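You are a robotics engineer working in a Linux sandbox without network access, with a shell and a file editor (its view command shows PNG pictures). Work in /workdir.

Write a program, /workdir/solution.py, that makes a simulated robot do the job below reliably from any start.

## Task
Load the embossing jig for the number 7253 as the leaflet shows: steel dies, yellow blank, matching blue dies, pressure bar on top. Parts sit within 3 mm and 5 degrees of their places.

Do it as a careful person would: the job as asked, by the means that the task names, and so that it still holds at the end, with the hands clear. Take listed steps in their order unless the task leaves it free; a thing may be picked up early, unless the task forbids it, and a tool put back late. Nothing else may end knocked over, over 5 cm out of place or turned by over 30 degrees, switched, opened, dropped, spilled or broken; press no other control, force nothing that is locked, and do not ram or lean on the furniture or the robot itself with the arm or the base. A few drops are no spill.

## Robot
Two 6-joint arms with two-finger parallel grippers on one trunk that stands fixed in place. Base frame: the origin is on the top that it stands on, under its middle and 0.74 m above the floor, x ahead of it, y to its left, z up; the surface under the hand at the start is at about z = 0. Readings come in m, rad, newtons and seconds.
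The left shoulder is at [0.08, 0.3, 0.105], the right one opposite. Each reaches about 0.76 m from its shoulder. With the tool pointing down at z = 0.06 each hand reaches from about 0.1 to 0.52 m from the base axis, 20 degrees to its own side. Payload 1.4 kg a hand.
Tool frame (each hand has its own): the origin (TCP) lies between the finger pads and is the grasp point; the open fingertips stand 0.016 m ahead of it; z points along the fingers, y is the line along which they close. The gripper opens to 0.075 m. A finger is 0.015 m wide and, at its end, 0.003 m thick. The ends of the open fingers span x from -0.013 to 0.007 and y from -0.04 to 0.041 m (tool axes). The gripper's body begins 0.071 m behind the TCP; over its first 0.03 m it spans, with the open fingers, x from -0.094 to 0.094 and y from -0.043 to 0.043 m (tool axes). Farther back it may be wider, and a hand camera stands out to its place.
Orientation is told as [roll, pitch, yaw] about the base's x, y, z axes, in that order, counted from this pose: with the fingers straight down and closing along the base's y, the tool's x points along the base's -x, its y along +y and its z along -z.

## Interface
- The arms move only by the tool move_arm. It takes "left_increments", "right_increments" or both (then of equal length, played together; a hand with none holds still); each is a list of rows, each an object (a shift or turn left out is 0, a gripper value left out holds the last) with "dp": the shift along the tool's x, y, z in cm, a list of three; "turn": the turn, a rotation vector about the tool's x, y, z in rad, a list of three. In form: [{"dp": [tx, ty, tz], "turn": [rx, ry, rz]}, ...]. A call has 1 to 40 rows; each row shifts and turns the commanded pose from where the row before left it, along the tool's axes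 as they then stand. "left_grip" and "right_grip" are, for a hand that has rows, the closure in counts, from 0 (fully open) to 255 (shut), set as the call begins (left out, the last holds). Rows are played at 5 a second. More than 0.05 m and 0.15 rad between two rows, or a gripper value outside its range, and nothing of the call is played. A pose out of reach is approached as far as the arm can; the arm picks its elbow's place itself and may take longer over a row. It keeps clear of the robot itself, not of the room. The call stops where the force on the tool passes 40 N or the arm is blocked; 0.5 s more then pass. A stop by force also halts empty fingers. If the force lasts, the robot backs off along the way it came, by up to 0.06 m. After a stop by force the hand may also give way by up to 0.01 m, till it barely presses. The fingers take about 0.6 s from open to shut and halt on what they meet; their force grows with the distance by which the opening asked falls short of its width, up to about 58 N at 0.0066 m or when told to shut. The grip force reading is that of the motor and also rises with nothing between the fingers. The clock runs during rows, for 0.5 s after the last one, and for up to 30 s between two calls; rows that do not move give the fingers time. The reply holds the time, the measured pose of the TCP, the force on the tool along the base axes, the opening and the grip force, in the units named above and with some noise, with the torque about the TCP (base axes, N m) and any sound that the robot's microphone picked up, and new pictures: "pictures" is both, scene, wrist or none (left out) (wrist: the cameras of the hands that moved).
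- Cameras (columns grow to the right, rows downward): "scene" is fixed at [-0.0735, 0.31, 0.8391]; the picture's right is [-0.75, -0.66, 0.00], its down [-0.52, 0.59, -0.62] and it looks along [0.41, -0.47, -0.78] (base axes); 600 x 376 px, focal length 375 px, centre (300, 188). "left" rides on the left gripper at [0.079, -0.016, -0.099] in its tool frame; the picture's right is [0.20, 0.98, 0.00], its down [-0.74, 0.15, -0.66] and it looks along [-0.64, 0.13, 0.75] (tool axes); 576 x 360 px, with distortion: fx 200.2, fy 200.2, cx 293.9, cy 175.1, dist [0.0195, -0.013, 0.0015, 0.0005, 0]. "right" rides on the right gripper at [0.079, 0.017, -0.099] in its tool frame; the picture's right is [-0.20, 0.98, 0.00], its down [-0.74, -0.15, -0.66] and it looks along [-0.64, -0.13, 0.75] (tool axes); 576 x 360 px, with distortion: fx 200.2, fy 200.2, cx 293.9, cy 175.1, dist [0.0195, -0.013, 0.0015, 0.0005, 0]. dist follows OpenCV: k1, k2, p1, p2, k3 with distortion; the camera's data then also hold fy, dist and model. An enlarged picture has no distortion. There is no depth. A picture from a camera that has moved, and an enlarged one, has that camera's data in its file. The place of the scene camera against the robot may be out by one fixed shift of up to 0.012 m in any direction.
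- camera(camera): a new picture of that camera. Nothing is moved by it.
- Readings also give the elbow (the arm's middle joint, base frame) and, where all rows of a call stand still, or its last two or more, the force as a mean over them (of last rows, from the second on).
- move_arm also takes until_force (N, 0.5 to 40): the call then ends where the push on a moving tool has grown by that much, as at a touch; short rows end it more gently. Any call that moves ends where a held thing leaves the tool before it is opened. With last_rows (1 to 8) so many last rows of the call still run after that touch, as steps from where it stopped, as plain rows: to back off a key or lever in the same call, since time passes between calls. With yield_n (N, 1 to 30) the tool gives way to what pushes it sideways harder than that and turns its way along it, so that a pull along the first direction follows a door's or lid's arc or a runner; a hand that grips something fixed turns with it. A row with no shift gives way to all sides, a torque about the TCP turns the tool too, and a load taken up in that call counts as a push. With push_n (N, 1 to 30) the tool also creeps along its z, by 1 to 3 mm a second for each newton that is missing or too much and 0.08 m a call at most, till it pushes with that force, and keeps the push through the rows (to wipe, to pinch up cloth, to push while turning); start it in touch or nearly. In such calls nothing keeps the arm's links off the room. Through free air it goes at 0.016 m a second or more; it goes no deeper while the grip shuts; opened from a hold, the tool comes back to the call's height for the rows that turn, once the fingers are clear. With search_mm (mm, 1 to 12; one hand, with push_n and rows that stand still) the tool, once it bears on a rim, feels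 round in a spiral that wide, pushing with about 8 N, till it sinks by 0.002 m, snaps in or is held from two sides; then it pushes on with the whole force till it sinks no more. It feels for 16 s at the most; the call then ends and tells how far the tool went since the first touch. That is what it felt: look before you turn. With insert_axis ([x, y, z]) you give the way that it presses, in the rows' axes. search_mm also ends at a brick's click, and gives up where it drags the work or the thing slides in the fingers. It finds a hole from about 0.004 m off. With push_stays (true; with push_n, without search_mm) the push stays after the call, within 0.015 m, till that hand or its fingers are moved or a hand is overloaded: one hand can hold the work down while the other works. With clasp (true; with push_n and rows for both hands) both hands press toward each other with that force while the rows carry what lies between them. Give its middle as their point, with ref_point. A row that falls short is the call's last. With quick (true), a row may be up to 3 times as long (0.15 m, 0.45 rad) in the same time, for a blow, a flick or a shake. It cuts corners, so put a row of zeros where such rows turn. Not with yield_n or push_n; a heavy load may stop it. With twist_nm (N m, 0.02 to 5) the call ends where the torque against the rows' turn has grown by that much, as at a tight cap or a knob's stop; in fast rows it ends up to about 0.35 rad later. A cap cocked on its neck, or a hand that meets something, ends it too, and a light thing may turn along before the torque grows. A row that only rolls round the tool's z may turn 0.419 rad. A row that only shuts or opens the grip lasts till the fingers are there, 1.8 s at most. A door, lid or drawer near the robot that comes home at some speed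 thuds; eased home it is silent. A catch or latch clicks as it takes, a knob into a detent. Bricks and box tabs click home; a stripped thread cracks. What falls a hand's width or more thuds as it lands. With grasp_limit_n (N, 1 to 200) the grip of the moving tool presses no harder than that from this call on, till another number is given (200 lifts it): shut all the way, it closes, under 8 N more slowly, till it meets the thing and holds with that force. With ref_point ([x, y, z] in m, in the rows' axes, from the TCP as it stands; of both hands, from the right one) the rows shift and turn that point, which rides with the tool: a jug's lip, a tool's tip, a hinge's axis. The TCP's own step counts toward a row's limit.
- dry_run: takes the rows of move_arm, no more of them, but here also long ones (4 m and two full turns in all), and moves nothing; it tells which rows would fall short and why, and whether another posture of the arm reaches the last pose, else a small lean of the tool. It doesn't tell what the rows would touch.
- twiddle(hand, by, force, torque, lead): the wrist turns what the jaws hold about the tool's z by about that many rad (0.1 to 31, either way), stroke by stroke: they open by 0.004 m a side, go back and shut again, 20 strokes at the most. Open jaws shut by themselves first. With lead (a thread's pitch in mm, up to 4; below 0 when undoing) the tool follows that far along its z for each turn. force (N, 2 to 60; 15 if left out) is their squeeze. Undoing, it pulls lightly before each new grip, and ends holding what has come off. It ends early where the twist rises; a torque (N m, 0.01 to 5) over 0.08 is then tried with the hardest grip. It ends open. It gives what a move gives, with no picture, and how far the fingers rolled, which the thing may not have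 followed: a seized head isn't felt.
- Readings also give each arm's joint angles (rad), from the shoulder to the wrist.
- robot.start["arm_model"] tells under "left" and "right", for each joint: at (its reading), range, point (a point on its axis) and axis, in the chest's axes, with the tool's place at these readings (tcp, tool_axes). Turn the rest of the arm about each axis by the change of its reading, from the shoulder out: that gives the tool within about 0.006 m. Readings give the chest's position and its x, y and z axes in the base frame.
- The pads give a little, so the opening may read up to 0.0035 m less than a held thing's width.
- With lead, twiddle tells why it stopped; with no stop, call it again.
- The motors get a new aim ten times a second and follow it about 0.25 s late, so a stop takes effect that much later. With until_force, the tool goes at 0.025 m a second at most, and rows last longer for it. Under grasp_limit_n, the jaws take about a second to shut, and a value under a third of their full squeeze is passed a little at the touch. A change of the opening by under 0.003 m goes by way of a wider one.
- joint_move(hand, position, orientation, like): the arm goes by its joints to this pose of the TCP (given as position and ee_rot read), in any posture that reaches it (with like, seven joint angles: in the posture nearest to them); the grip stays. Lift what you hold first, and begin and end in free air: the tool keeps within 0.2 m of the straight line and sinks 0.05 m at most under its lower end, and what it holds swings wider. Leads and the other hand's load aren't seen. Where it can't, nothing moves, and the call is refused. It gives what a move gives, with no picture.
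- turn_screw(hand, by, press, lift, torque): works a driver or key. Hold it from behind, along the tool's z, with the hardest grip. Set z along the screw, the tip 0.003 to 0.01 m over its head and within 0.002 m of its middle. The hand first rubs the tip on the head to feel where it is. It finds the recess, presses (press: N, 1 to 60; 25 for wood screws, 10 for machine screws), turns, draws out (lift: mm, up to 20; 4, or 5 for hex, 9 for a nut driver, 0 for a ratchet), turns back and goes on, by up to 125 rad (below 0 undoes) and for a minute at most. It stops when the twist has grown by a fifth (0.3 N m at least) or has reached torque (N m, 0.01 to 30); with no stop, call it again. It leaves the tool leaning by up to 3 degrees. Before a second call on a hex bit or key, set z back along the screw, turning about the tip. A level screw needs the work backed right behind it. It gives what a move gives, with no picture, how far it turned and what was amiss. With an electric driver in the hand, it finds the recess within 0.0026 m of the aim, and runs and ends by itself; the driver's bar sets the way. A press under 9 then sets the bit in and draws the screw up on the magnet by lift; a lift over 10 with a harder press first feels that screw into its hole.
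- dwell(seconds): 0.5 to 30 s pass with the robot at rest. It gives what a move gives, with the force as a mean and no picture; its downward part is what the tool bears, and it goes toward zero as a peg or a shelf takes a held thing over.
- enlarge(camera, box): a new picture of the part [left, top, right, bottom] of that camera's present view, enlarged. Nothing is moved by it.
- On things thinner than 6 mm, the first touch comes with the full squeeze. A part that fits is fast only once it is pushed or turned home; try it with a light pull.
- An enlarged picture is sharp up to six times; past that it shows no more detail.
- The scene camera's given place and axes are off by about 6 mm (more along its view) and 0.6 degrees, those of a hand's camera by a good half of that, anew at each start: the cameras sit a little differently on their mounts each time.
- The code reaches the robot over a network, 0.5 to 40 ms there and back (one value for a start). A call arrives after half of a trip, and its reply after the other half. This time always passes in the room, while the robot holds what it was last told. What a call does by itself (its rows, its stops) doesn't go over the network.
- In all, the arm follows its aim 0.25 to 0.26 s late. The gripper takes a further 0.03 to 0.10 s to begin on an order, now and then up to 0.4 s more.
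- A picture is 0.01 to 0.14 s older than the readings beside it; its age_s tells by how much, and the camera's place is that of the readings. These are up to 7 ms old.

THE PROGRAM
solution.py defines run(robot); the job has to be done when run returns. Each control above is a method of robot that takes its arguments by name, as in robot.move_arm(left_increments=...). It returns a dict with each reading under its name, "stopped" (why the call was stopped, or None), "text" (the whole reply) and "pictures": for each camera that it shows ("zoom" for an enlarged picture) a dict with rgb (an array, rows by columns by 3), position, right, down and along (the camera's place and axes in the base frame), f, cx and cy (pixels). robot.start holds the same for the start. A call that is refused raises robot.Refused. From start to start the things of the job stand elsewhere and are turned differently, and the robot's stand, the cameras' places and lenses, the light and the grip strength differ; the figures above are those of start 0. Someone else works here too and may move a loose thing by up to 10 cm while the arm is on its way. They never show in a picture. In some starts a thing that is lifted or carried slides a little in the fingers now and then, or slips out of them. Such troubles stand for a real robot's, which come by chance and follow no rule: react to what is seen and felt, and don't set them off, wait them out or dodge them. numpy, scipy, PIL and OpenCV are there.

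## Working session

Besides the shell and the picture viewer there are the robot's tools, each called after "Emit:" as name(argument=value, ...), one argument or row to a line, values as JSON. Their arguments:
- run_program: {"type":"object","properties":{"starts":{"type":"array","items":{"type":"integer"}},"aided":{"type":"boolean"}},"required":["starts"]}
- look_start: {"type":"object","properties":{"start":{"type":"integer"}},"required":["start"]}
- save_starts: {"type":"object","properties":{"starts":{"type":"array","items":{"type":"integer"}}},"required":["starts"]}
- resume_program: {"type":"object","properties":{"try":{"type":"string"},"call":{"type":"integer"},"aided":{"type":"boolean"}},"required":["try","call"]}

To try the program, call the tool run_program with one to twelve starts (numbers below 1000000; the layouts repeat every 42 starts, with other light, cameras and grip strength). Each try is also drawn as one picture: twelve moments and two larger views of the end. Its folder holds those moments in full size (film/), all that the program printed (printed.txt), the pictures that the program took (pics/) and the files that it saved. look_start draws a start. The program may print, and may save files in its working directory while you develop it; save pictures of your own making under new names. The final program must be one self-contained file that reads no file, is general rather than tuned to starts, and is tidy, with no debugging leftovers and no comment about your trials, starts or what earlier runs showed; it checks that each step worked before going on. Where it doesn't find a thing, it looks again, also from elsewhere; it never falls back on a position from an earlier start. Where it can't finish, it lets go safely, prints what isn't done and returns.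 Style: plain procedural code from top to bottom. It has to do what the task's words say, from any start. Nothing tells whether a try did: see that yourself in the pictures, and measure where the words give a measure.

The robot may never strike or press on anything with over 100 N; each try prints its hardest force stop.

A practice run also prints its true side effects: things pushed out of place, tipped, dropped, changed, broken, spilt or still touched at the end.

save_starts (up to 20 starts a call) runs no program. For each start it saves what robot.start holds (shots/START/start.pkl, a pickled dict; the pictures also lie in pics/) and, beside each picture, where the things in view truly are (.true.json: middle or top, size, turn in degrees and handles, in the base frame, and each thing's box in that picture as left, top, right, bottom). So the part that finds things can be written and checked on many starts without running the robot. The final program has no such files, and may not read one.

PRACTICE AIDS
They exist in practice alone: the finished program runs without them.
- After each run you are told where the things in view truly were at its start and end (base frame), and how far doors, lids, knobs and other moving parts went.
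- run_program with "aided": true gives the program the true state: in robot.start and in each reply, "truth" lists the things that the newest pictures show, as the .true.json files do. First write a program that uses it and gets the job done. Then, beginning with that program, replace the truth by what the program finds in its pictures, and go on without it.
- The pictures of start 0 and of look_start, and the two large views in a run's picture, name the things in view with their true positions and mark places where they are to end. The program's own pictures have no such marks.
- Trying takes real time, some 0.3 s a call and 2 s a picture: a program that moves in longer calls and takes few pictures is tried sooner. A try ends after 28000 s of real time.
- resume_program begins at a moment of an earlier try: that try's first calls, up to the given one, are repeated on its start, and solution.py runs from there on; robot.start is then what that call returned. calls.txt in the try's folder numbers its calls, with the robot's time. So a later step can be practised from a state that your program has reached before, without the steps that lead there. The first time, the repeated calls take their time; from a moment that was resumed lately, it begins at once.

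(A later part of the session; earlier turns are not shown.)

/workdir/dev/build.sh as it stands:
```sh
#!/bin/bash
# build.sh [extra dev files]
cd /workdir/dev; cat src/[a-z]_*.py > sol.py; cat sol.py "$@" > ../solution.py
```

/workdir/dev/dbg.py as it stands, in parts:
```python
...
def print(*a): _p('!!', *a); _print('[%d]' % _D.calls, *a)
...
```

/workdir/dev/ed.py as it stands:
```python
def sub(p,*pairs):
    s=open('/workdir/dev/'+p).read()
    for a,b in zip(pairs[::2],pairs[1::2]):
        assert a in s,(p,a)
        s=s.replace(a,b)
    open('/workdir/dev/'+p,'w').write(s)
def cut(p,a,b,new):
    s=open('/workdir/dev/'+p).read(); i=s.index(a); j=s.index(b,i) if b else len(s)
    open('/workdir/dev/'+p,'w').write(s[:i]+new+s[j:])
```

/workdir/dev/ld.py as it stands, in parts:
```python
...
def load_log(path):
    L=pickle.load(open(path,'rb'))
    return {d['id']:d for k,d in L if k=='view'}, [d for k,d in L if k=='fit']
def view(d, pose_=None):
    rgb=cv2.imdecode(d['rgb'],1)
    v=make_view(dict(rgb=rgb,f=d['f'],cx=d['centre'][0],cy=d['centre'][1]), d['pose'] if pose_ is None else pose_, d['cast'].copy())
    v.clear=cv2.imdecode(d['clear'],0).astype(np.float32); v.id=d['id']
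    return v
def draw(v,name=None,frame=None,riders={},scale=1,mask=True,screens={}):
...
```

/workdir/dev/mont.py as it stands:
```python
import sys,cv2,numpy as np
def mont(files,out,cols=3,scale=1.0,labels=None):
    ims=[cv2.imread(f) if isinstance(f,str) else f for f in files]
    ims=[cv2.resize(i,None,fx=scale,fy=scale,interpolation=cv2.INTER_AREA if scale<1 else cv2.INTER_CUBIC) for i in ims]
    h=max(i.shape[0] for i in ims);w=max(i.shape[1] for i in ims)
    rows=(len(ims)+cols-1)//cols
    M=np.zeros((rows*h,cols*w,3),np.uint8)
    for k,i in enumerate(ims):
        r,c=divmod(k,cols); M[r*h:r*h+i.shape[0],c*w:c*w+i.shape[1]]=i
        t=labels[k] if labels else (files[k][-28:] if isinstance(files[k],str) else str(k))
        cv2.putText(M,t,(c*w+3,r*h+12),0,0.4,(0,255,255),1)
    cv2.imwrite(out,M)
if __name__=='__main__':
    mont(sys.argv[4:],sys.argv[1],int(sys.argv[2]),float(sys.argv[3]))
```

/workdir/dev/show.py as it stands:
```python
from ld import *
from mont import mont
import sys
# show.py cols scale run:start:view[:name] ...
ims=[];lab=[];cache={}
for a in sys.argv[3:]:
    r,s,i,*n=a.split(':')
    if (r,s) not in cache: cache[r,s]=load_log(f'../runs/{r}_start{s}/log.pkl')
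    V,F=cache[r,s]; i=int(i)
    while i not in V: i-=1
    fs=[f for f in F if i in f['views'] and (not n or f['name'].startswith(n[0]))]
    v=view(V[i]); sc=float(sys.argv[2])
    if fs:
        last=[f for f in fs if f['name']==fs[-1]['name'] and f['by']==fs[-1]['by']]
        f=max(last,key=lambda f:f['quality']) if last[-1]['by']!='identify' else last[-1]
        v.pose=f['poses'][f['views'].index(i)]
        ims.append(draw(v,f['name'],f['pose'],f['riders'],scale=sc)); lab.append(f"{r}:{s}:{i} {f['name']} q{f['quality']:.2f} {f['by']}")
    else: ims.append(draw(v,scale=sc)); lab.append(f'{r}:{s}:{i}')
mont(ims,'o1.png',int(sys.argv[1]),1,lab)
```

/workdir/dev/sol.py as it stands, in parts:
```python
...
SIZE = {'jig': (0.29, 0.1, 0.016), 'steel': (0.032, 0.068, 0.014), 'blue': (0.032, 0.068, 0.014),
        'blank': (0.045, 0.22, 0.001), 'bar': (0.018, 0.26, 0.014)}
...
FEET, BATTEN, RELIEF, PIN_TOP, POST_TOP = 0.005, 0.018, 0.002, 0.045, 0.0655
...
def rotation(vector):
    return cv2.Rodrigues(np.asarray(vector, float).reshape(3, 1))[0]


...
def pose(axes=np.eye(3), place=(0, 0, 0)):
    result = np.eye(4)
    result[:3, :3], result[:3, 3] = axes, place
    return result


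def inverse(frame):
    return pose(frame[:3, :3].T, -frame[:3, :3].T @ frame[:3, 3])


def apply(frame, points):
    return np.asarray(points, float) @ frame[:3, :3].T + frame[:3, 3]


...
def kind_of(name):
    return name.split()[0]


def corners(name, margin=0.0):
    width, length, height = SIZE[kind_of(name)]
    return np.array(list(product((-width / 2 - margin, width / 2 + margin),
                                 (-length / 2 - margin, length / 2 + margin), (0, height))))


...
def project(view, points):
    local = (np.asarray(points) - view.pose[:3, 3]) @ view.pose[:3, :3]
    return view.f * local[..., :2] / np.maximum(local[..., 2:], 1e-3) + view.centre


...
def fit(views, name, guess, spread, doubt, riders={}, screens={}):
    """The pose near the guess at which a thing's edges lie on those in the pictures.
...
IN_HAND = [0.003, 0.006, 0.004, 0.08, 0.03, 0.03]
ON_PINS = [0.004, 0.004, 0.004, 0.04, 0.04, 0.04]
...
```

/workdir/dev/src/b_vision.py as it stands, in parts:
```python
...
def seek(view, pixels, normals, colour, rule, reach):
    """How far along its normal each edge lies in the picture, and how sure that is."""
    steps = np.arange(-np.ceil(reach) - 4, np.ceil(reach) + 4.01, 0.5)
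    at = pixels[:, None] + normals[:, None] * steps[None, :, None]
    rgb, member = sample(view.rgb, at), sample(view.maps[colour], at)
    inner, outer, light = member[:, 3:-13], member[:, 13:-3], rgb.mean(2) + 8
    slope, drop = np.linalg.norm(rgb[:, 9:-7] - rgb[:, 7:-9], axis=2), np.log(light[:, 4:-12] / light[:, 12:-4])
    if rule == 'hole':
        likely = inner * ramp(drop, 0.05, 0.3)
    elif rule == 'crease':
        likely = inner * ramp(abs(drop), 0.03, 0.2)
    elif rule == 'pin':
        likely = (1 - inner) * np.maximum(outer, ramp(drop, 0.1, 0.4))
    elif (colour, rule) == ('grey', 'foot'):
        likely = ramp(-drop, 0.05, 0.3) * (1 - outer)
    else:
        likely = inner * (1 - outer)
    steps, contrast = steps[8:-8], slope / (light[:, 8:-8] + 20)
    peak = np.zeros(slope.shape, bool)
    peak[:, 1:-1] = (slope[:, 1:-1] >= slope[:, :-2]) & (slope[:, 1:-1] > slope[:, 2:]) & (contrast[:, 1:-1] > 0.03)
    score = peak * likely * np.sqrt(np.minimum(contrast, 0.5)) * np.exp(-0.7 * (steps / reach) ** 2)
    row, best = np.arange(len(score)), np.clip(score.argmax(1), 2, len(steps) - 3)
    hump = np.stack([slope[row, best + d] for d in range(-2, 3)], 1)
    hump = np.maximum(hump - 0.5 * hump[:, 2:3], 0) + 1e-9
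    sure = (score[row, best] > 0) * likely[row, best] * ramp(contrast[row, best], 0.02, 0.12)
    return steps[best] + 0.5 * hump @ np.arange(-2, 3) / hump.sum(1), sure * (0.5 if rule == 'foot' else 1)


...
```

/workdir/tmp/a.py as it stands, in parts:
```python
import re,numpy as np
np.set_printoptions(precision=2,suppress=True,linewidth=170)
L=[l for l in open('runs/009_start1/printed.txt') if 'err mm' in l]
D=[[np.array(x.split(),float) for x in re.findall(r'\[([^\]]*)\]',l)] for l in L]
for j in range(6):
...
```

View /workdir/dev/o1.png

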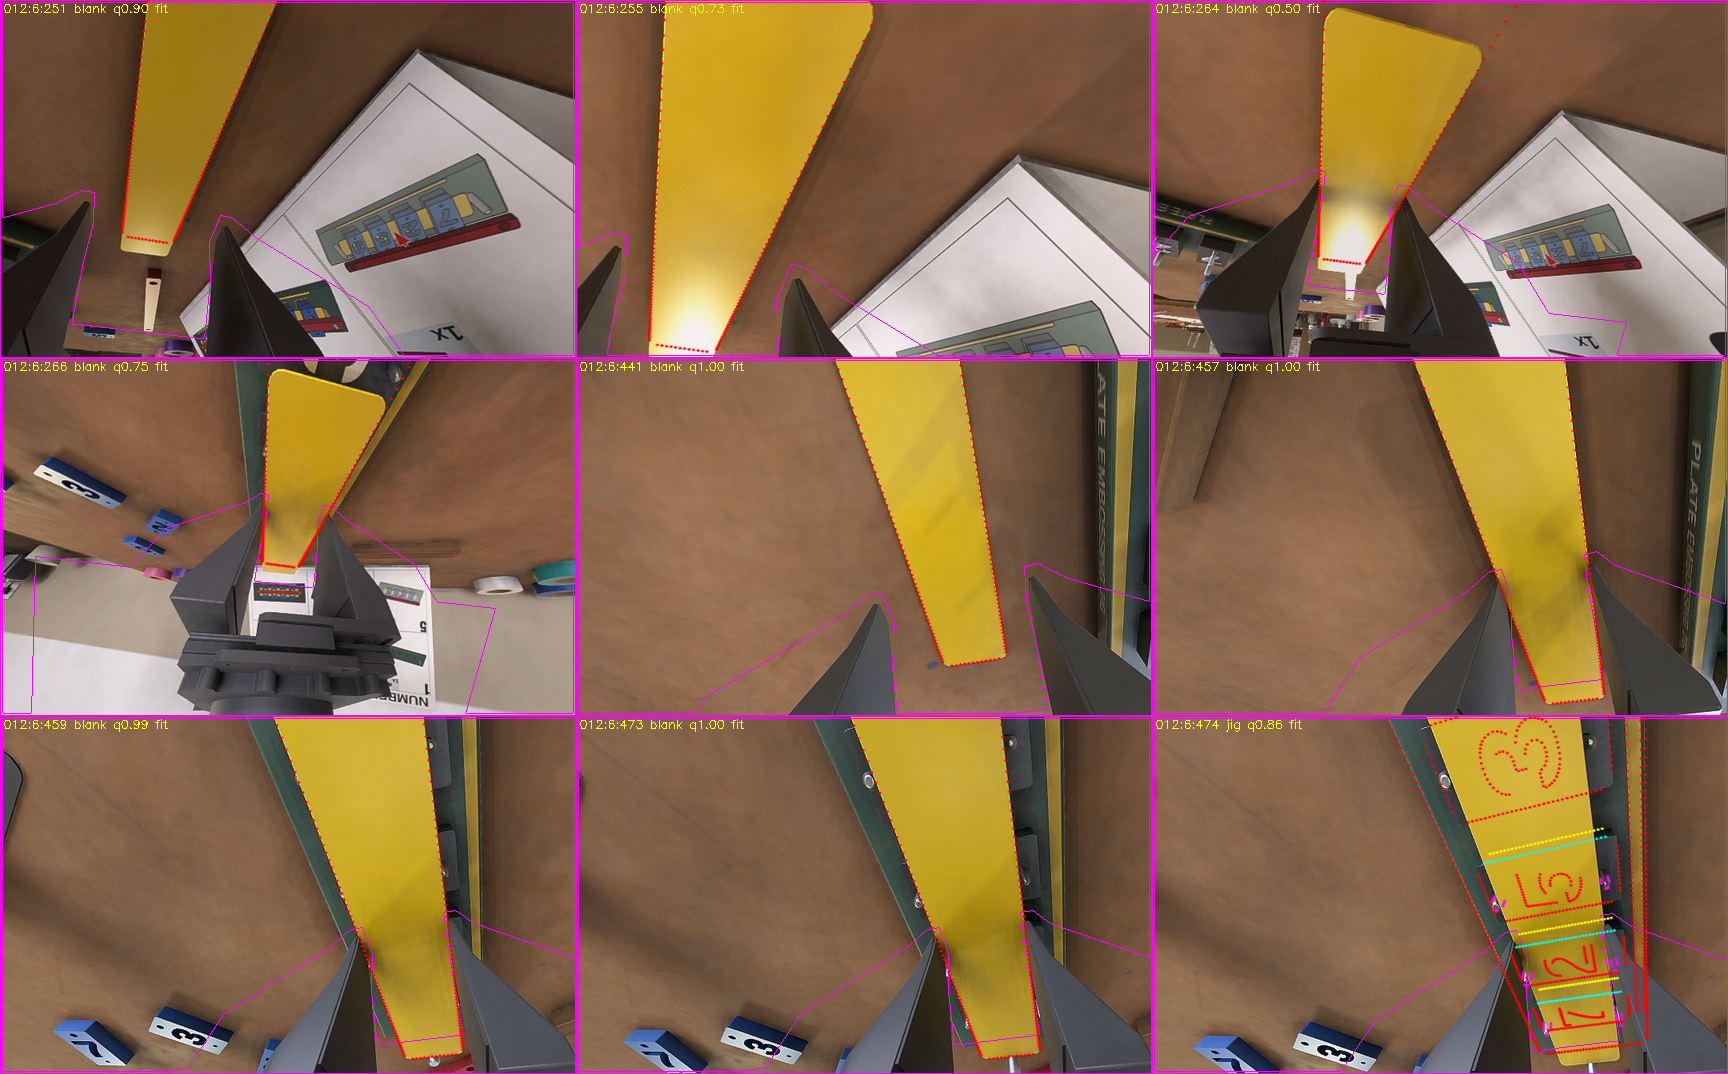

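```bash
cd /workdir; grep ' d ' runs/014_start2/dbg.txt | sed -e 's/^\[[^]]*\] //' | awk '{print}' | cut -c1-150 | sed -e 's/  */ /g' | sed -e 's/d \[\([^ ]* *[^ ]*\) [^]]*\] dq/\1 dq/' | head -64
```

```text
0. 0. dq [-0. 0.04 -0.08 0.04 0. 0. ] lag [-0.29 -0.13 -0.49 -0.09 -0.13 0.37]
 0.1 dq [-0. 0.1 -0.05 0.04 0.08 0.01] lag [-0.19 -0.03 -0.64 -0.03 -0.11 0.46]
 0.1 dq [ 0.08 0.06 0.06 -0.03 -0.06 0.16] lag [-0.16 0.11 -0.9 0.1 0.06 0.4 ]
 0.1 dq [-0.01 0.11 -0.06 0.05 0.1 0.18] lag [-0.06 0.2 -1.03 0.15 0.06 0.31]
 0.1 dq [ 0.11 0.17 -0.08 -0.02 -0.08 0.01] lag [-0.07 0.23 -1.15 0.27 0.24 0.4 ]
 0.1 dq [-0. 0.44 -0.59 0.32 0.01 0.19] lag [ 0.04 -0.01 -0.77 0.05 0.33 0.31]
 0.1 dq [-0.01 0.17 -0.2 0.18 0.31 0.24] lag [ 0.15 0.02 -0.77 -0.03 0.12 0.17]
 0.1 dq [ 0.1 0.13 -0.01 -0. 0.04 0.03] lag [ 0.15 0.09 -0.96 0.07 0.18 0.24]
 0.1 dq [ 0.02 0. -0. -0. -0. -0.02] lag [ 0.23 0.29 -1.16 0.17 0.29 0.36]
 0.1 dq [ 0.06 0.31 -0.16 -0.04 0.2 0.34] lag [ 0.27 0.17 -1.2 0.31 0.19 0.11]
-0.1 -0.2 dq [-0.01 -0. -0.22 0.23 0. 0.01] lag [ 0.18 -0.02 -0.78 -0.02 0.09 0. ]
-0.1 -0.2 dq [-0.03 0.02 -0.08 0.06 0. 0.03] lag [ 0.11 -0.25 -0.5 -0.18 -0.02 -0.12]
-0.1 -0.2 dq [-0.07 -0.01 0.02 -0.01 -0.01 -0.05] lag [ 0.08 -0.43 -0.32 -0.27 -0.11 -0.18]
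-0.1 -0.2 dq [-0.09 -0.1 0.16 -0.18 -0.03 0.02] lag [ 0.07 -0.54 -0.27 -0.19 -0.18 -0.3 ]
-0.1 -0.2 dq [ 0.07 0.12 -0.22 0.18 -0.25 -0.28] lag [-0.11 -0.86 0.15 -0.47 -0.04 -0.12]
-0.1 -0.2 dq [ 0.01 -0.02 0.03 -0.01 -0. -0.01] lag [-0.22 -1.04 0.32 -0.56 -0.14 -0.21]
-0.1 -0.2 dq [-0.14 -0.07 0.1 -0.04 0. 0.02] lag [-0.18 -1.17 0.41 -0.63 -0.24 -0.33]
-0.1 -0.2 dq [ 0.02 -0.11 0.71 -0.45 -0.11 -0.11] lag [-0.3 -1.26 -0.1 -0.28 -0.23 -0.31]
-0.1 -0.2 dq [-0.05 -0.05 0.28 -0.07 -0.02 -0.04] lag [-0.34 -1.41 -0.18 -0.31 -0.31 -0.37]
-0.1 -0.2 dq [-0.07 -0.1 -0.08 0.2 -0.16 -0.32] lag [-0.37 -1.51 0.1 -0.6 -0.25 -0.15]
-0.1 -0.2 dq [-0.1 0. 0.02 -0.02 0. 0.04] lag [-0.37 -1.71 0.29 -0.68 -0.36 -0.29]
-0.1 -0.2 dq [-0.04 -0.38 0.54 -0.34 -0.18 -0.25] lag [-0.43 -1.53 -0.06 -0.44 -0.27 -0.14]
-0.1 -0.2 dq [-0.06 -0.05 -0.07 0.13 -0.01 -0.05] lag [-0.47 -1.67 0.22 -0.67 -0.37 -0.18]
-0.1 -0.2 dq [-0.22 -0.22 0.1 -0.06 -0.16 -0.08] lag [-0.36 -1.65 0.31 -0.71 -0.3 -0.2 ]
 0.1 dq [ 0.04 0.05 -0.05 -0.01 -0.02 -0.15] lag [-0.29 -1.5 0.16 -0.6 -0.18 0.05]
 0.1 dq [ 0. -0.11 0.27 -0.28 0.05 0.04] lag [-0.19 -1.19 -0.31 -0.22 -0.14 0.1 ]
 0.1 dq [0.04 0. 0.04 0.04 0.01 0.08] lag [-0.14 -1. -0.55 -0.16 -0.04 0.12]
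 0.1 dq [ 0.08 -0.04 0.06 -0.02 -0.01 -0.08] lag [-0.11 -0.76 -0.81 -0.04 0.07 0.3 ]
 0.1 dq [ 0.05 0. 0.01 -0.04 0.07 0.23] lag [-0.06 -0.56 -1.02 0.11 0.09 0.17]
 0.1 dq [ 0.06 0.03 -0.09 0.06 0.01 0.05] lag [-0.02 -0.39 -1.13 0.14 0.19 0.21]
 0.1 dq [ 0.06 0.12 -0.72 0.44 -0.07 0.04] lag [ 0.02 -0.31 -0.61 -0.2 0.35 0.27]
 0.1 dq [ 0.04 0.04 -0.19 -0.01 0. -0.06] lag [ 0.08 -0.15 -0.62 -0.09 0.45 0.43]
 0.1 dq [ 0.01 0.25 -0.37 0.26 0.29 0.11] lag [ 0.17 -0.2 -0.45 -0.25 0.26 0.42]
 0.1 dq [ 0.12 0.08 -0.05 0.06 -0.05 0.29] lag [ 0.15 -0.08 -0.59 -0.22 0.41 0.23]
 0.1 dq [ 0.07 0.21 -0.05 0.01 -0. 0.06] lag [ 0.18 -0.09 -0.75 -0.12 0.51 0.27]
 0.1 dq [ 0.03 0.16 -0.21 0.2 0.31 0.31] lag [ 0.25 -0.05 -0.74 -0.23 0.3 0.06]
-0.1 -0.2 dq [ 0.01 0. -0.03 -0.02 -0.03 0.05] lag [ 0.14 -0.26 -0.51 -0.31 0.23 -0.09]
-0.1 -0.2 dq [-0.04 0.01 -0.07 0.05 -0.01 -0.07] lag [ 0.08 -0.47 -0.25 -0.46 0.14 -0.11]
-0.1 -0.2 dq [-0.04 -0. 0.03 -0.02 0. 0.04] lag [ 0.02 -0.67 -0.07 -0.53 0.03 -0.25]
-0.1 -0.2 dq [-0.1 0.01 -0.01 0. -0. -0.02] lag [ 0.02 -0.88 0.14 -0.64 -0.06 -0.34]
-0.1 -0.2 dq [-0.07 0.04 -0.08 0.03 -0.02 -0.16] lag [-0.01 -1.12 0.43 -0.77 -0.14 -0.28]
-0.1 -0.2 dq [-0.07 -0.08 0.51 -0.43 0. 0.01] lag [-0.04 -1.24 0.12 -0.44 -0.25 -0.39]
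-0.1 -0.2 dq [ 0.03 0.02 -0.04 0.04 -0.22 -0.13] lag [-0.17 -1.46 0.36 -0.58 -0.12 -0.36]
-0.1 -0.2 dq [ 0.03 -0.12 0.61 -0.2 -0.06 0. ] lag [-0.3 -1.53 -0.05 -0.47 -0.16 -0.46]
-0.1 -0.2 dq [-0.08 -0.06 -0.03 0.1 -0.18 -0.43] lag [-0.32 -1.68 0.18 -0.68 -0.09 -0.13]
0. 0. dq [ 0.01 0.02 0.02 -0.04 -0. -0.01] lag [-0.33 -1.69 0.16 -0.64 -0.09 -0.12]
0. 0. dq [-0.03 -0.02 -0.02 0.04 0. 0.03] lag [-0.3 -1.68 0.18 -0.68 -0.09 -0.15]
 0.6 dq [ 0.31 0.13 -0.11 0.04 0.06 0.2 ] lag [-0.02 -0.6 -0.91 -0.11 0.45 0.25]
0. 0. dq [-0.04 -0.06 0.07 -0.08 0.09 0.03] lag [ 0.03 -0.54 -0.98 -0.04 0.36 0.22]
 0.05 dq [ 0.02 0.03 -0.04 0.03 0.19 0.21] lag [ 0.06 -0.47 -1.04 -0.01 0.22 0.06]
 0.05 dq [-0.01 0.02 -0.05 0.03 0. 0.01] lag [ 0.12 -0.39 -1.09 0. 0.27 0.1 ]
 0.05 dq [-0.01 -0.1 0.13 -0.1 0.09 -0. ] lag [ 0.18 -0.19 -1.31 0.15 0.23 0.15]
-0.8 -1.6 dq [-0.24 -0.11 0.09 -0.06 -0.39 -0.26] lag [-0.38 -1.67 0.19 -0.59 -0.17 -0.38]
0. 0. dq [0. 0. 0. 0. 0. 0.] lag [-0.38 -1.67 0.19 -0.59 -0.17 -0.38]
-0.05 -0.1 dq [-0.02 0. -0. 0. 0. 0.02] lag [-0.41 -1.77 0.29 -0.64 -0.23 -0.45]
-0.05 -0.1 dq [-0.02 -0.22 0.18 -0.14 -0.19 -0.33] lag [-0.44 -1.65 0.22 -0.55 -0.08 -0.17]
-0.05 -0.1 dq [-0.08 -0.19 0.31 -0.12 0.01 0.08] lag [-0.41 -1.56 0. -0.48 -0.14 -0.3 ]
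 0.8 dq [ 0.26 0.27 -0.84 0.7 0.45 0.36] lag [ 0.13 -0.23 -0.75 -0.37 0.21 0.14]
0. 0. dq [-0.04 -0.05 0.04 -0.07 0.09 0.02] lag [ 0.16 -0.19 -0.79 -0.3 0.12 0.11]
 0.05 dq [ 0.08 0.08 -0.11 -0.02 -0.13 -0.08] lag [ 0.14 -0.17 -0.78 -0.23 0.3 0.24]
 0.05 dq [ 0. -0.01 -0.01 0.03 0.01 0.11] lag [ 0.19 -0.06 -0.87 -0.21 0.34 0.18]
 0.05 dq [ 0.01 -0.03 0.01 -0.06 0.08 -0.02] lag [ 0.22 0.07 -0.98 -0.1 0.3 0.25]
```

```bash
cd /workdir/dev; cat > v1.py <<'E'
from ld import *
from mont import mont
import sys
ims=[];lab=[];cache={}
for a in sys.argv[3:]:
    r,s,i,n=a.split(':'); i=int(i)
    if (r,s) not in cache: cache[r,s]=load_log(f'../runs/{r}_start{s}/log.pkl')
    V,F=cache[r,s]
    f=[f for f in F if i in f['views'] and f['name'].startswith(n)][-1]
    v=view(V[i],f['poses'][f['views'].index(i)])
    sc=float(sys.argv[2]); im=draw(v,f['name'],f['pose'],{},scale=sc,mask=False)
    p=project(v,apply(f['pose'],corners(f['name'],0.005)))*sc
    lo=np.maximum(p.min(0),0).astype(int); hi=p.max(0).astype(int)
    c=np.zeros((int(360*sc),int(300*sc),3),np.uint8); q=im[:,lo[0]:hi[0]][:,:c.shape[1]]; c[:q.shape[0],:q.shape[1]]=q
    ims.append(c); lab.append(f"{a} q{f['quality']:.2f} f{v.f:.0f}")
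mont(ims,'o1.png',int(sys.argv[1]),1,lab)
E
python3 v1.py 3 2.2 012:6:89:steel 012:6:98:steel 012:6:109:steel
```

```text
(no output)
```

View /workdir/dev/o1.png

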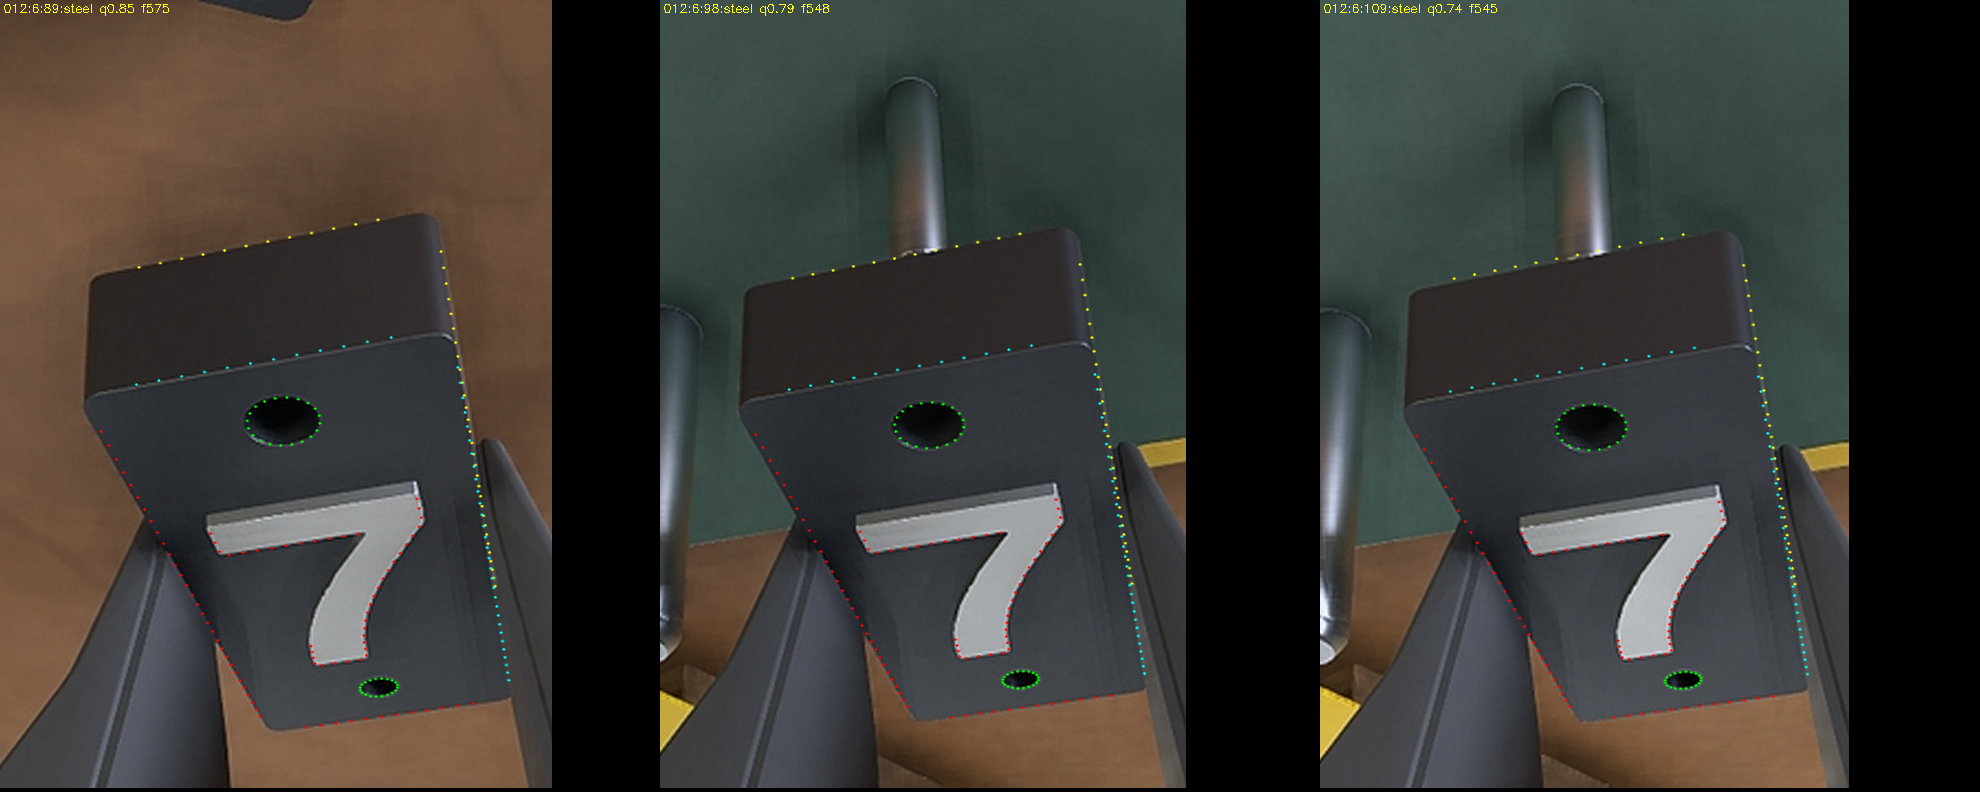

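```bash
cd /workdir/dev; cat > v2.py <<'E'
from ld import *
import sys, sol
KIND = {'steel': 'steel die', 'blue': 'nylon die', 'blank': 'plate blank', 'bar': 'pressure bar', 'jig': 'embossing jig'}
def true(d,name,T):
    t=d['truth']; t=t.get('things') if isinstance(t,dict) else t
    c=[x for x in t or [] if x['name']==KIND[kind_of(name)]]
    return min(c,key=lambda x:np.linalg.norm(np.array(x['centre'])-T[:3,3])) if c else None
def cases(runs):
    for r in runs:
        V,F=load_log(f'../runs/{r}/log.pkl')
        for a,b in zip(F,F[1:]):
            if a['name']=='jig' and len(a['views'])==2 and b['name']!='jig' and b['views']==a['views'][:1] and a['quality']>.5 and b['spread']!=ON_PINS:
                yield r,V,a,b
def squared(held):
    y=held[:3,:3].T@[0,1,0]; k=abs(y).argmax()
    a=held[:3,k]*np.sign(y[k]); R=rotation(np.cross(a,[0,1,0]))@held[:3,:3]
    return pose(R,held[:3,3]*[1,0,1])
if __name__=='__main__':
    mode=sys.argv[1]; res={}
    for r,V,a,b in cases(['012_start1','012_start2','012_start3','012_start6']):
        key=(r,b['name'])
        if len(res.get(key,[]))>=6 or (len(sys.argv)>2 and not b['name'].startswith(sys.argv[2])): continue
        vs=[view(V[i],p) for i,p in zip(a['views'],a['poses'])]
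        tool=V[a['views'][0]]['tool']; d=V[a['views'][0]]
        g=vs[0].pose@inverse(b['poses'][0])@b['guess']
        if mode=='old': J,H=a['pose'],vs[0].pose@inverse(b['poses'][0])@b['pose']; q=b['quality']
        else:
            J=fit(vs,'jig',a['pose'],a['spread'],0.004,a['riders'],a['screens']).pose
            if mode=='sq': f=fit(vs[:1],b['name'],tool@squared(inverse(tool)@g),[0.0007,0.006,0.004,0.08,0.01,0.01],0.004)
            else: f=fit(vs[:1],b['name'],g,IN_HAND,0.004)
            H,q=f.pose,f.quality
        t=true(d,b['name'],H)
        if t is None: continue
        h=SIZE[kind_of(b['name'])][2]+(0.002 if b['name'].startswith('steel') else 0)
        rel=inverse(J)@H; ih=inverse(tool)@H
        res.setdefault(key,[]).append([1000*(rel[2,3]+FEET+h/2-t['centre'][2]),*(1000*ih[:3,3]),np.degrees(ih[1,2]),100*q])
    out={}
    for k,v in res.items():
        v=np.array(v); out.setdefault(kind_of(k[1]),[]).append([v[:,0].mean(),v[:,3].std()])
        if len(sys.argv)>2: print(k,len(v),'dz',v[:,0],'in',v[:,1:4].mean(0),'sd',v[:,1:4].std(0),'roll',v[:,4].mean().round(1),'q',v[:,5].mean().round())
    np.set_printoptions(precision=2)
    for k,v in out.items(): v=np.array(v); print(k,'bias',v[:,0],'mean %.2f sd %.2f'%(v[:,0].mean(),v[:,0].std()),'scatter %.2f'%v[:,1].mean())
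E
./build.sh; python3 v2.py old; time python3 v2.py sq
```

```text
Traceback (most recent call last):
  File "/workdir/dev/v2.py", line 32, in <module>
    t=true(d,b['name'],H)
  File "/workdir/dev/v2.py", line 5, in true
    t=d['truth']; t=t.get('things') if isinstance(t,dict) else t
      ~^^^^^^^^^
KeyError: 'truth'
Traceback (most recent call last):
  File "/workdir/dev/v2.py", line 32, in <module>
    t=true(d,b['name'],H)
  File "/workdir/dev/v2.py", line 5, in true
    t=d['truth']; t=t.get('things') if isinstance(t,dict) else t
      ~^^^^^^^^^
KeyError: 'truth'

real	0m0.360s
user	0m0.513s
sys	0m0.052s
```

```bash
cd /workdir/dev; python3 - <<'E'
from ed import *
sub('v2.py',"""        t=true(d,b['name'],H)
        if t is None: continue
""","""        import re
        m=re.search(r'\\[ *%d +\\d+\\]  both.*TRUE\\[\\S+ \\S+ z(\\d+)'%a['views'][1],open(f'../runs/{r}/dbg.txt').read())
        if not m: continue
""","1000*(rel[2,3]+FEET+h/2-t['centre'][2])","1000*(apply(rel,corners(b['name']))[:,2].min()+FEET)-int(m.group(1))")
E
python3 v2.py old; time python3 v2.py sq
```

```text
steel bias [ 0.26 -0.04 -0.68  0.06 -0.14 -0.83 -0.01  1.51  1.53  0.53  0.02 -0.98 -1.03  0.01 -0.41  0.87] mean 0.04 sd 0.75 scatter 0.21
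blank bias [ 1.85 -4.31] mean -1.23 sd 3.08 scatter 1.02
blue bias [ 0.57  0.42  0.72  0.01  0.77 -0.36  0.43  0.95] mean 0.44 sd 0.40 scatter 0.17
bar bias [3.56 4.98] mean 4.27 sd 0.71 scatter 0.30
steel bias [ 0.41  0.02 -0.54  0.08  0.07 -0.83 -0.07  1.61  1.59  0.6   0.04 -0.8  -0.6   0.09 -0.34  0.74] mean 0.13 sd 0.71 scatter 0.26
blank bias [ 1.85 -4.34] mean -1.25 sd 3.09 scatter 1.02
blue bias [0.71 0.27 0.41 0.36 0.67 0.11 0.96 0.94] mean 0.55 sd 0.29 scatter 0.14
bar bias [2.12 2.43] mean 2.27 sd 0.16 scatter 1.28
real	0m20.449s
user	0m20.433s
sys	0m0.216s
```

```bash
cd /workdir/dev; python3 - <<'E'
from ed import *
sub('src/b_vision.py',"""        likely = inner * (1 - outer)
""","""        likely = inner * (1 - outer)
    if reach < 3.5 and rule in ('rim', 'foot'):
        likely = np.maximum(likely, 0.4)
""")
E
./build.sh; python3 v2.py sq; python3 v2.py sq steel
```

```text
steel bias [ 0.38 -0.04 -0.72  0.    0.03 -0.83 -0.3   1.43  1.46  0.47 -0.56 -0.64 -0.64  0.05 -0.39  0.69] mean 0.02 sd 0.69 scatter 0.23
blank bias [ 1.81 -4.33] mean -1.26 sd 3.07 scatter 1.02
blue bias [0.68 0.26 0.41 0.35 0.71 0.11 0.95 0.94] mean 0.55 sd 0.29 scatter 0.14
bar bias [2.13 2.46] mean 2.29 sd 0.16 scatter 1.28
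('012_start1', 'steel 7') 4 dz [ 0.6 -0.6  0.1  1.4] in [-0.9  0.4 20.4] sd [0.5 0.2 0.6] roll -0.1 q 73.0
('012_start1', 'steel 2') 4 dz [-0.7  0.4  0.4 -0.2] in [-1.   0.3 19.1] sd [0.3 0.1 0.3] roll -0.3 q 74.0
('012_start1', 'steel 5') 3 dz [-0.9 -0.5 -0.7] in [-1.3  0.4 20.3] sd [0.1 0.1 0.1] roll -0.0 q 74.0
('012_start1', 'steel 3') 3 dz [-0.8  0.5  0.3] in [-2.8 -0.4 18.7] sd [0. 0. 0.] roll -0.1 q 80.0
('012_start2', 'steel 7') 3 dz [-0.5  0.5  0.1] in [-4.3  0.3 20.6] sd [0.2 0.  0.1] roll 0.1 q 80.0
('012_start2', 'steel 2') 6 dz [-0.7 -0.5 -0.5 -1.1 -1.2 -1. ] in [-1.8  0.5 21.4] sd [0.1 0.  0.1] roll -0.2 q 76.0
('012_start2', 'steel 5') 3 dz [-1.   0.3 -0.2] in [-1.2 -0.2 18.5] sd [0.  0.  0.1] roll -0.0 q 82.0
('012_start2', 'steel 3') 6 dz [2.4 2.1 1.4 0.9 0.3 1.5] in [-4.4  0.1 18.3] sd [0.3 0.1 0.3] roll 0.0 q 80.0
('012_start3', 'steel 7') 6 dz [0.9 2.1 1.6 1.2 1.8 1.1] in [-2.1  0.4 19. ] sd [0.1 0.  0.1] roll 0.1 q 84.0
('012_start3', 'steel 2') 3 dz [ 0.5  0.9 -0. ] in [-2.  -0.2 21.7] sd [0.2 0.1 0.2] roll -0.0 q 74.0
('012_start3', 'steel 5') 4 dz [-0.6  0.3 -1.3 -0.5] in [ 0.1  0.3 19.3] sd [0.6 0.1 0.6] roll 0.1 q 82.0
('012_start3', 'steel 3') 6 dz [-0.3 -0.2 -0.7 -0.6 -1.5 -0.6] in [-2.2  0.5 21.1] sd [0.1 0.  0.2] roll 0.1 q 77.0
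('012_start6', 'steel 7') 6 dz [-1.1 -0.2 -0.9 -0.3 -0.2 -1.2] in [ 1.5 -0.4 19.1] sd [0.4 0.1 0.5] roll -0.1 q 84.0
('012_start6', 'steel 2') 3 dz [-0.  -0.1  0.2] in [ 0.8 -0.3 18.6] sd [0. 0. 0.] roll -0.1 q 88.0
('012_start6', 'steel 5') 3 dz [-0.8 -0.7  0.3] in [-3.6 -0.3 18.5] sd [0.2 0.  0.2] roll 0.0 q 88.0
('012_start6', 'steel 3') 3 dz [0.2 1.1 0.7] in [-1.2  0.3 18.9] sd [0.1 0.  0.1] roll -0.1 q 82.0
steel bias [ 0.38 -0.04 -0.72  0.    0.03 -0.83 -0.3   1.43  1.46  0.47 -0.56 -0.64 -0.64  0.05 -0.39  0.69] mean 0.02 sd 0.69 scatter 0.23
```

```bash
cd /workdir/dev; grep -n -A14 'LOAD steel 3' ../runs/012_start2/dbg.txt | grep both | cut -c1-12 | head -2;  grep -A25 'LOAD steel 7' ../runs/012_start3/dbg.txt | grep both | cut -c1-160 | head -3; grep -A25 'LOAD steel 3' ../runs/012_start2/dbg.txt | grep both | cut -c1-160 | head -3
```

```text
138-[532  77
139-[539  78
[ 91  161]  both beside 4.0 above [44.5 44.9] rel [ 1.4  3.6 44.7] r[-0.4  0.3] y-0.5 q 0.05 0.06 F [ 1.1 -1.6 -0.8] in [-1.9  0.4 18.7] TRUE[178 -41 z63 y-15 t
[ 98  173]  both beside 0.5 above [33.7 34.2] rel [ 0.4  0.1 34. ] r[-0.6  0.1] y-0.3 q 0.27 0.70 F [-0.3  1.1 -1.8] in [-1.9  0.3 18.8] TRUE[175 -45 z52 y-15 t
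[101  180]  both beside 0.6 above [30.5 31.2] rel [ 0.3  0.4 30.9] r[-0.8 -0.4] y-0.3 q 0.10 0.68 F [-0.1 -1.6  4.9] in [-2.   0.4 18.9] TRUE[175 -44 z50 y-15 t
[532  779]  both beside 4.5 above [32.7 33.1] rel [ 2.1 -3.9 32.9] r[-0.5  1.2] y-0.3 q 0.70 0.68 F [ 0.8 -1.7 -1.5] in [-4.  -0.1 18. ] TRUE[340 -107 z51 y-90 
[539  787]  both beside 1.2 above [31.2 31.7] rel [-1.1  0.5 31.4] r[-0.6  0.1] y0.0 q 0.69 0.70 F [ 0.5 -1.7 -1.7] in [-4.1  0.  18. ] TRUE[345 -104 z50 y-90 t
[546  793]  both beside 0.7 above [32.6 33. ] rel [-0.3  0.6 32.8] r[-0.5 -0.1] y0.0 q 0.70 0.77 F [ 0.4  0.5 -2.5] in [-4.4  0.1 18.3] TRUE[345 -105 z52 y-90 t
```

```bash
cd /workdir/dev; python3 show.py 3 1.15 012:3:97:steel 012:3:97:jig 012:3:98:jig 012:2:538:steel 012:2:538:jig 012:2:539:jig
```

```text
(no output)
```

View /workdir/dev/o1.png

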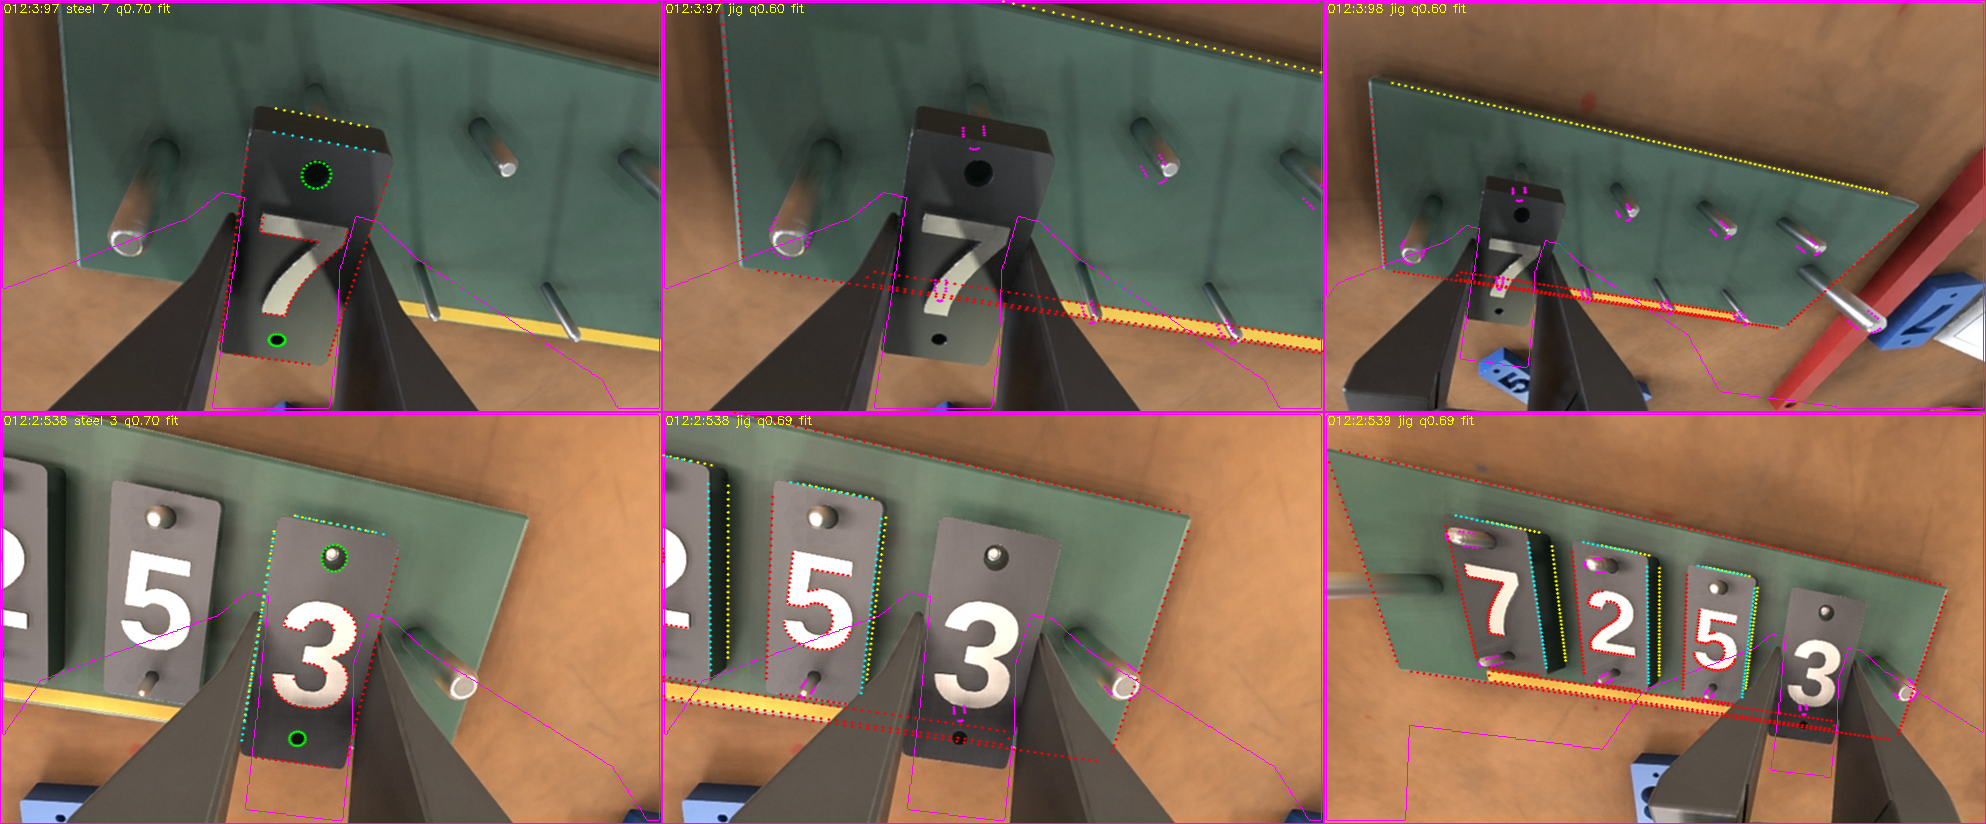

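```bash
cd /workdir/dev; python3 show.py 2 1.7 012:3:98:jig 012:6:99:jig 012:1:100:jig 012:2:99:jig
```

```text
(no output)
```

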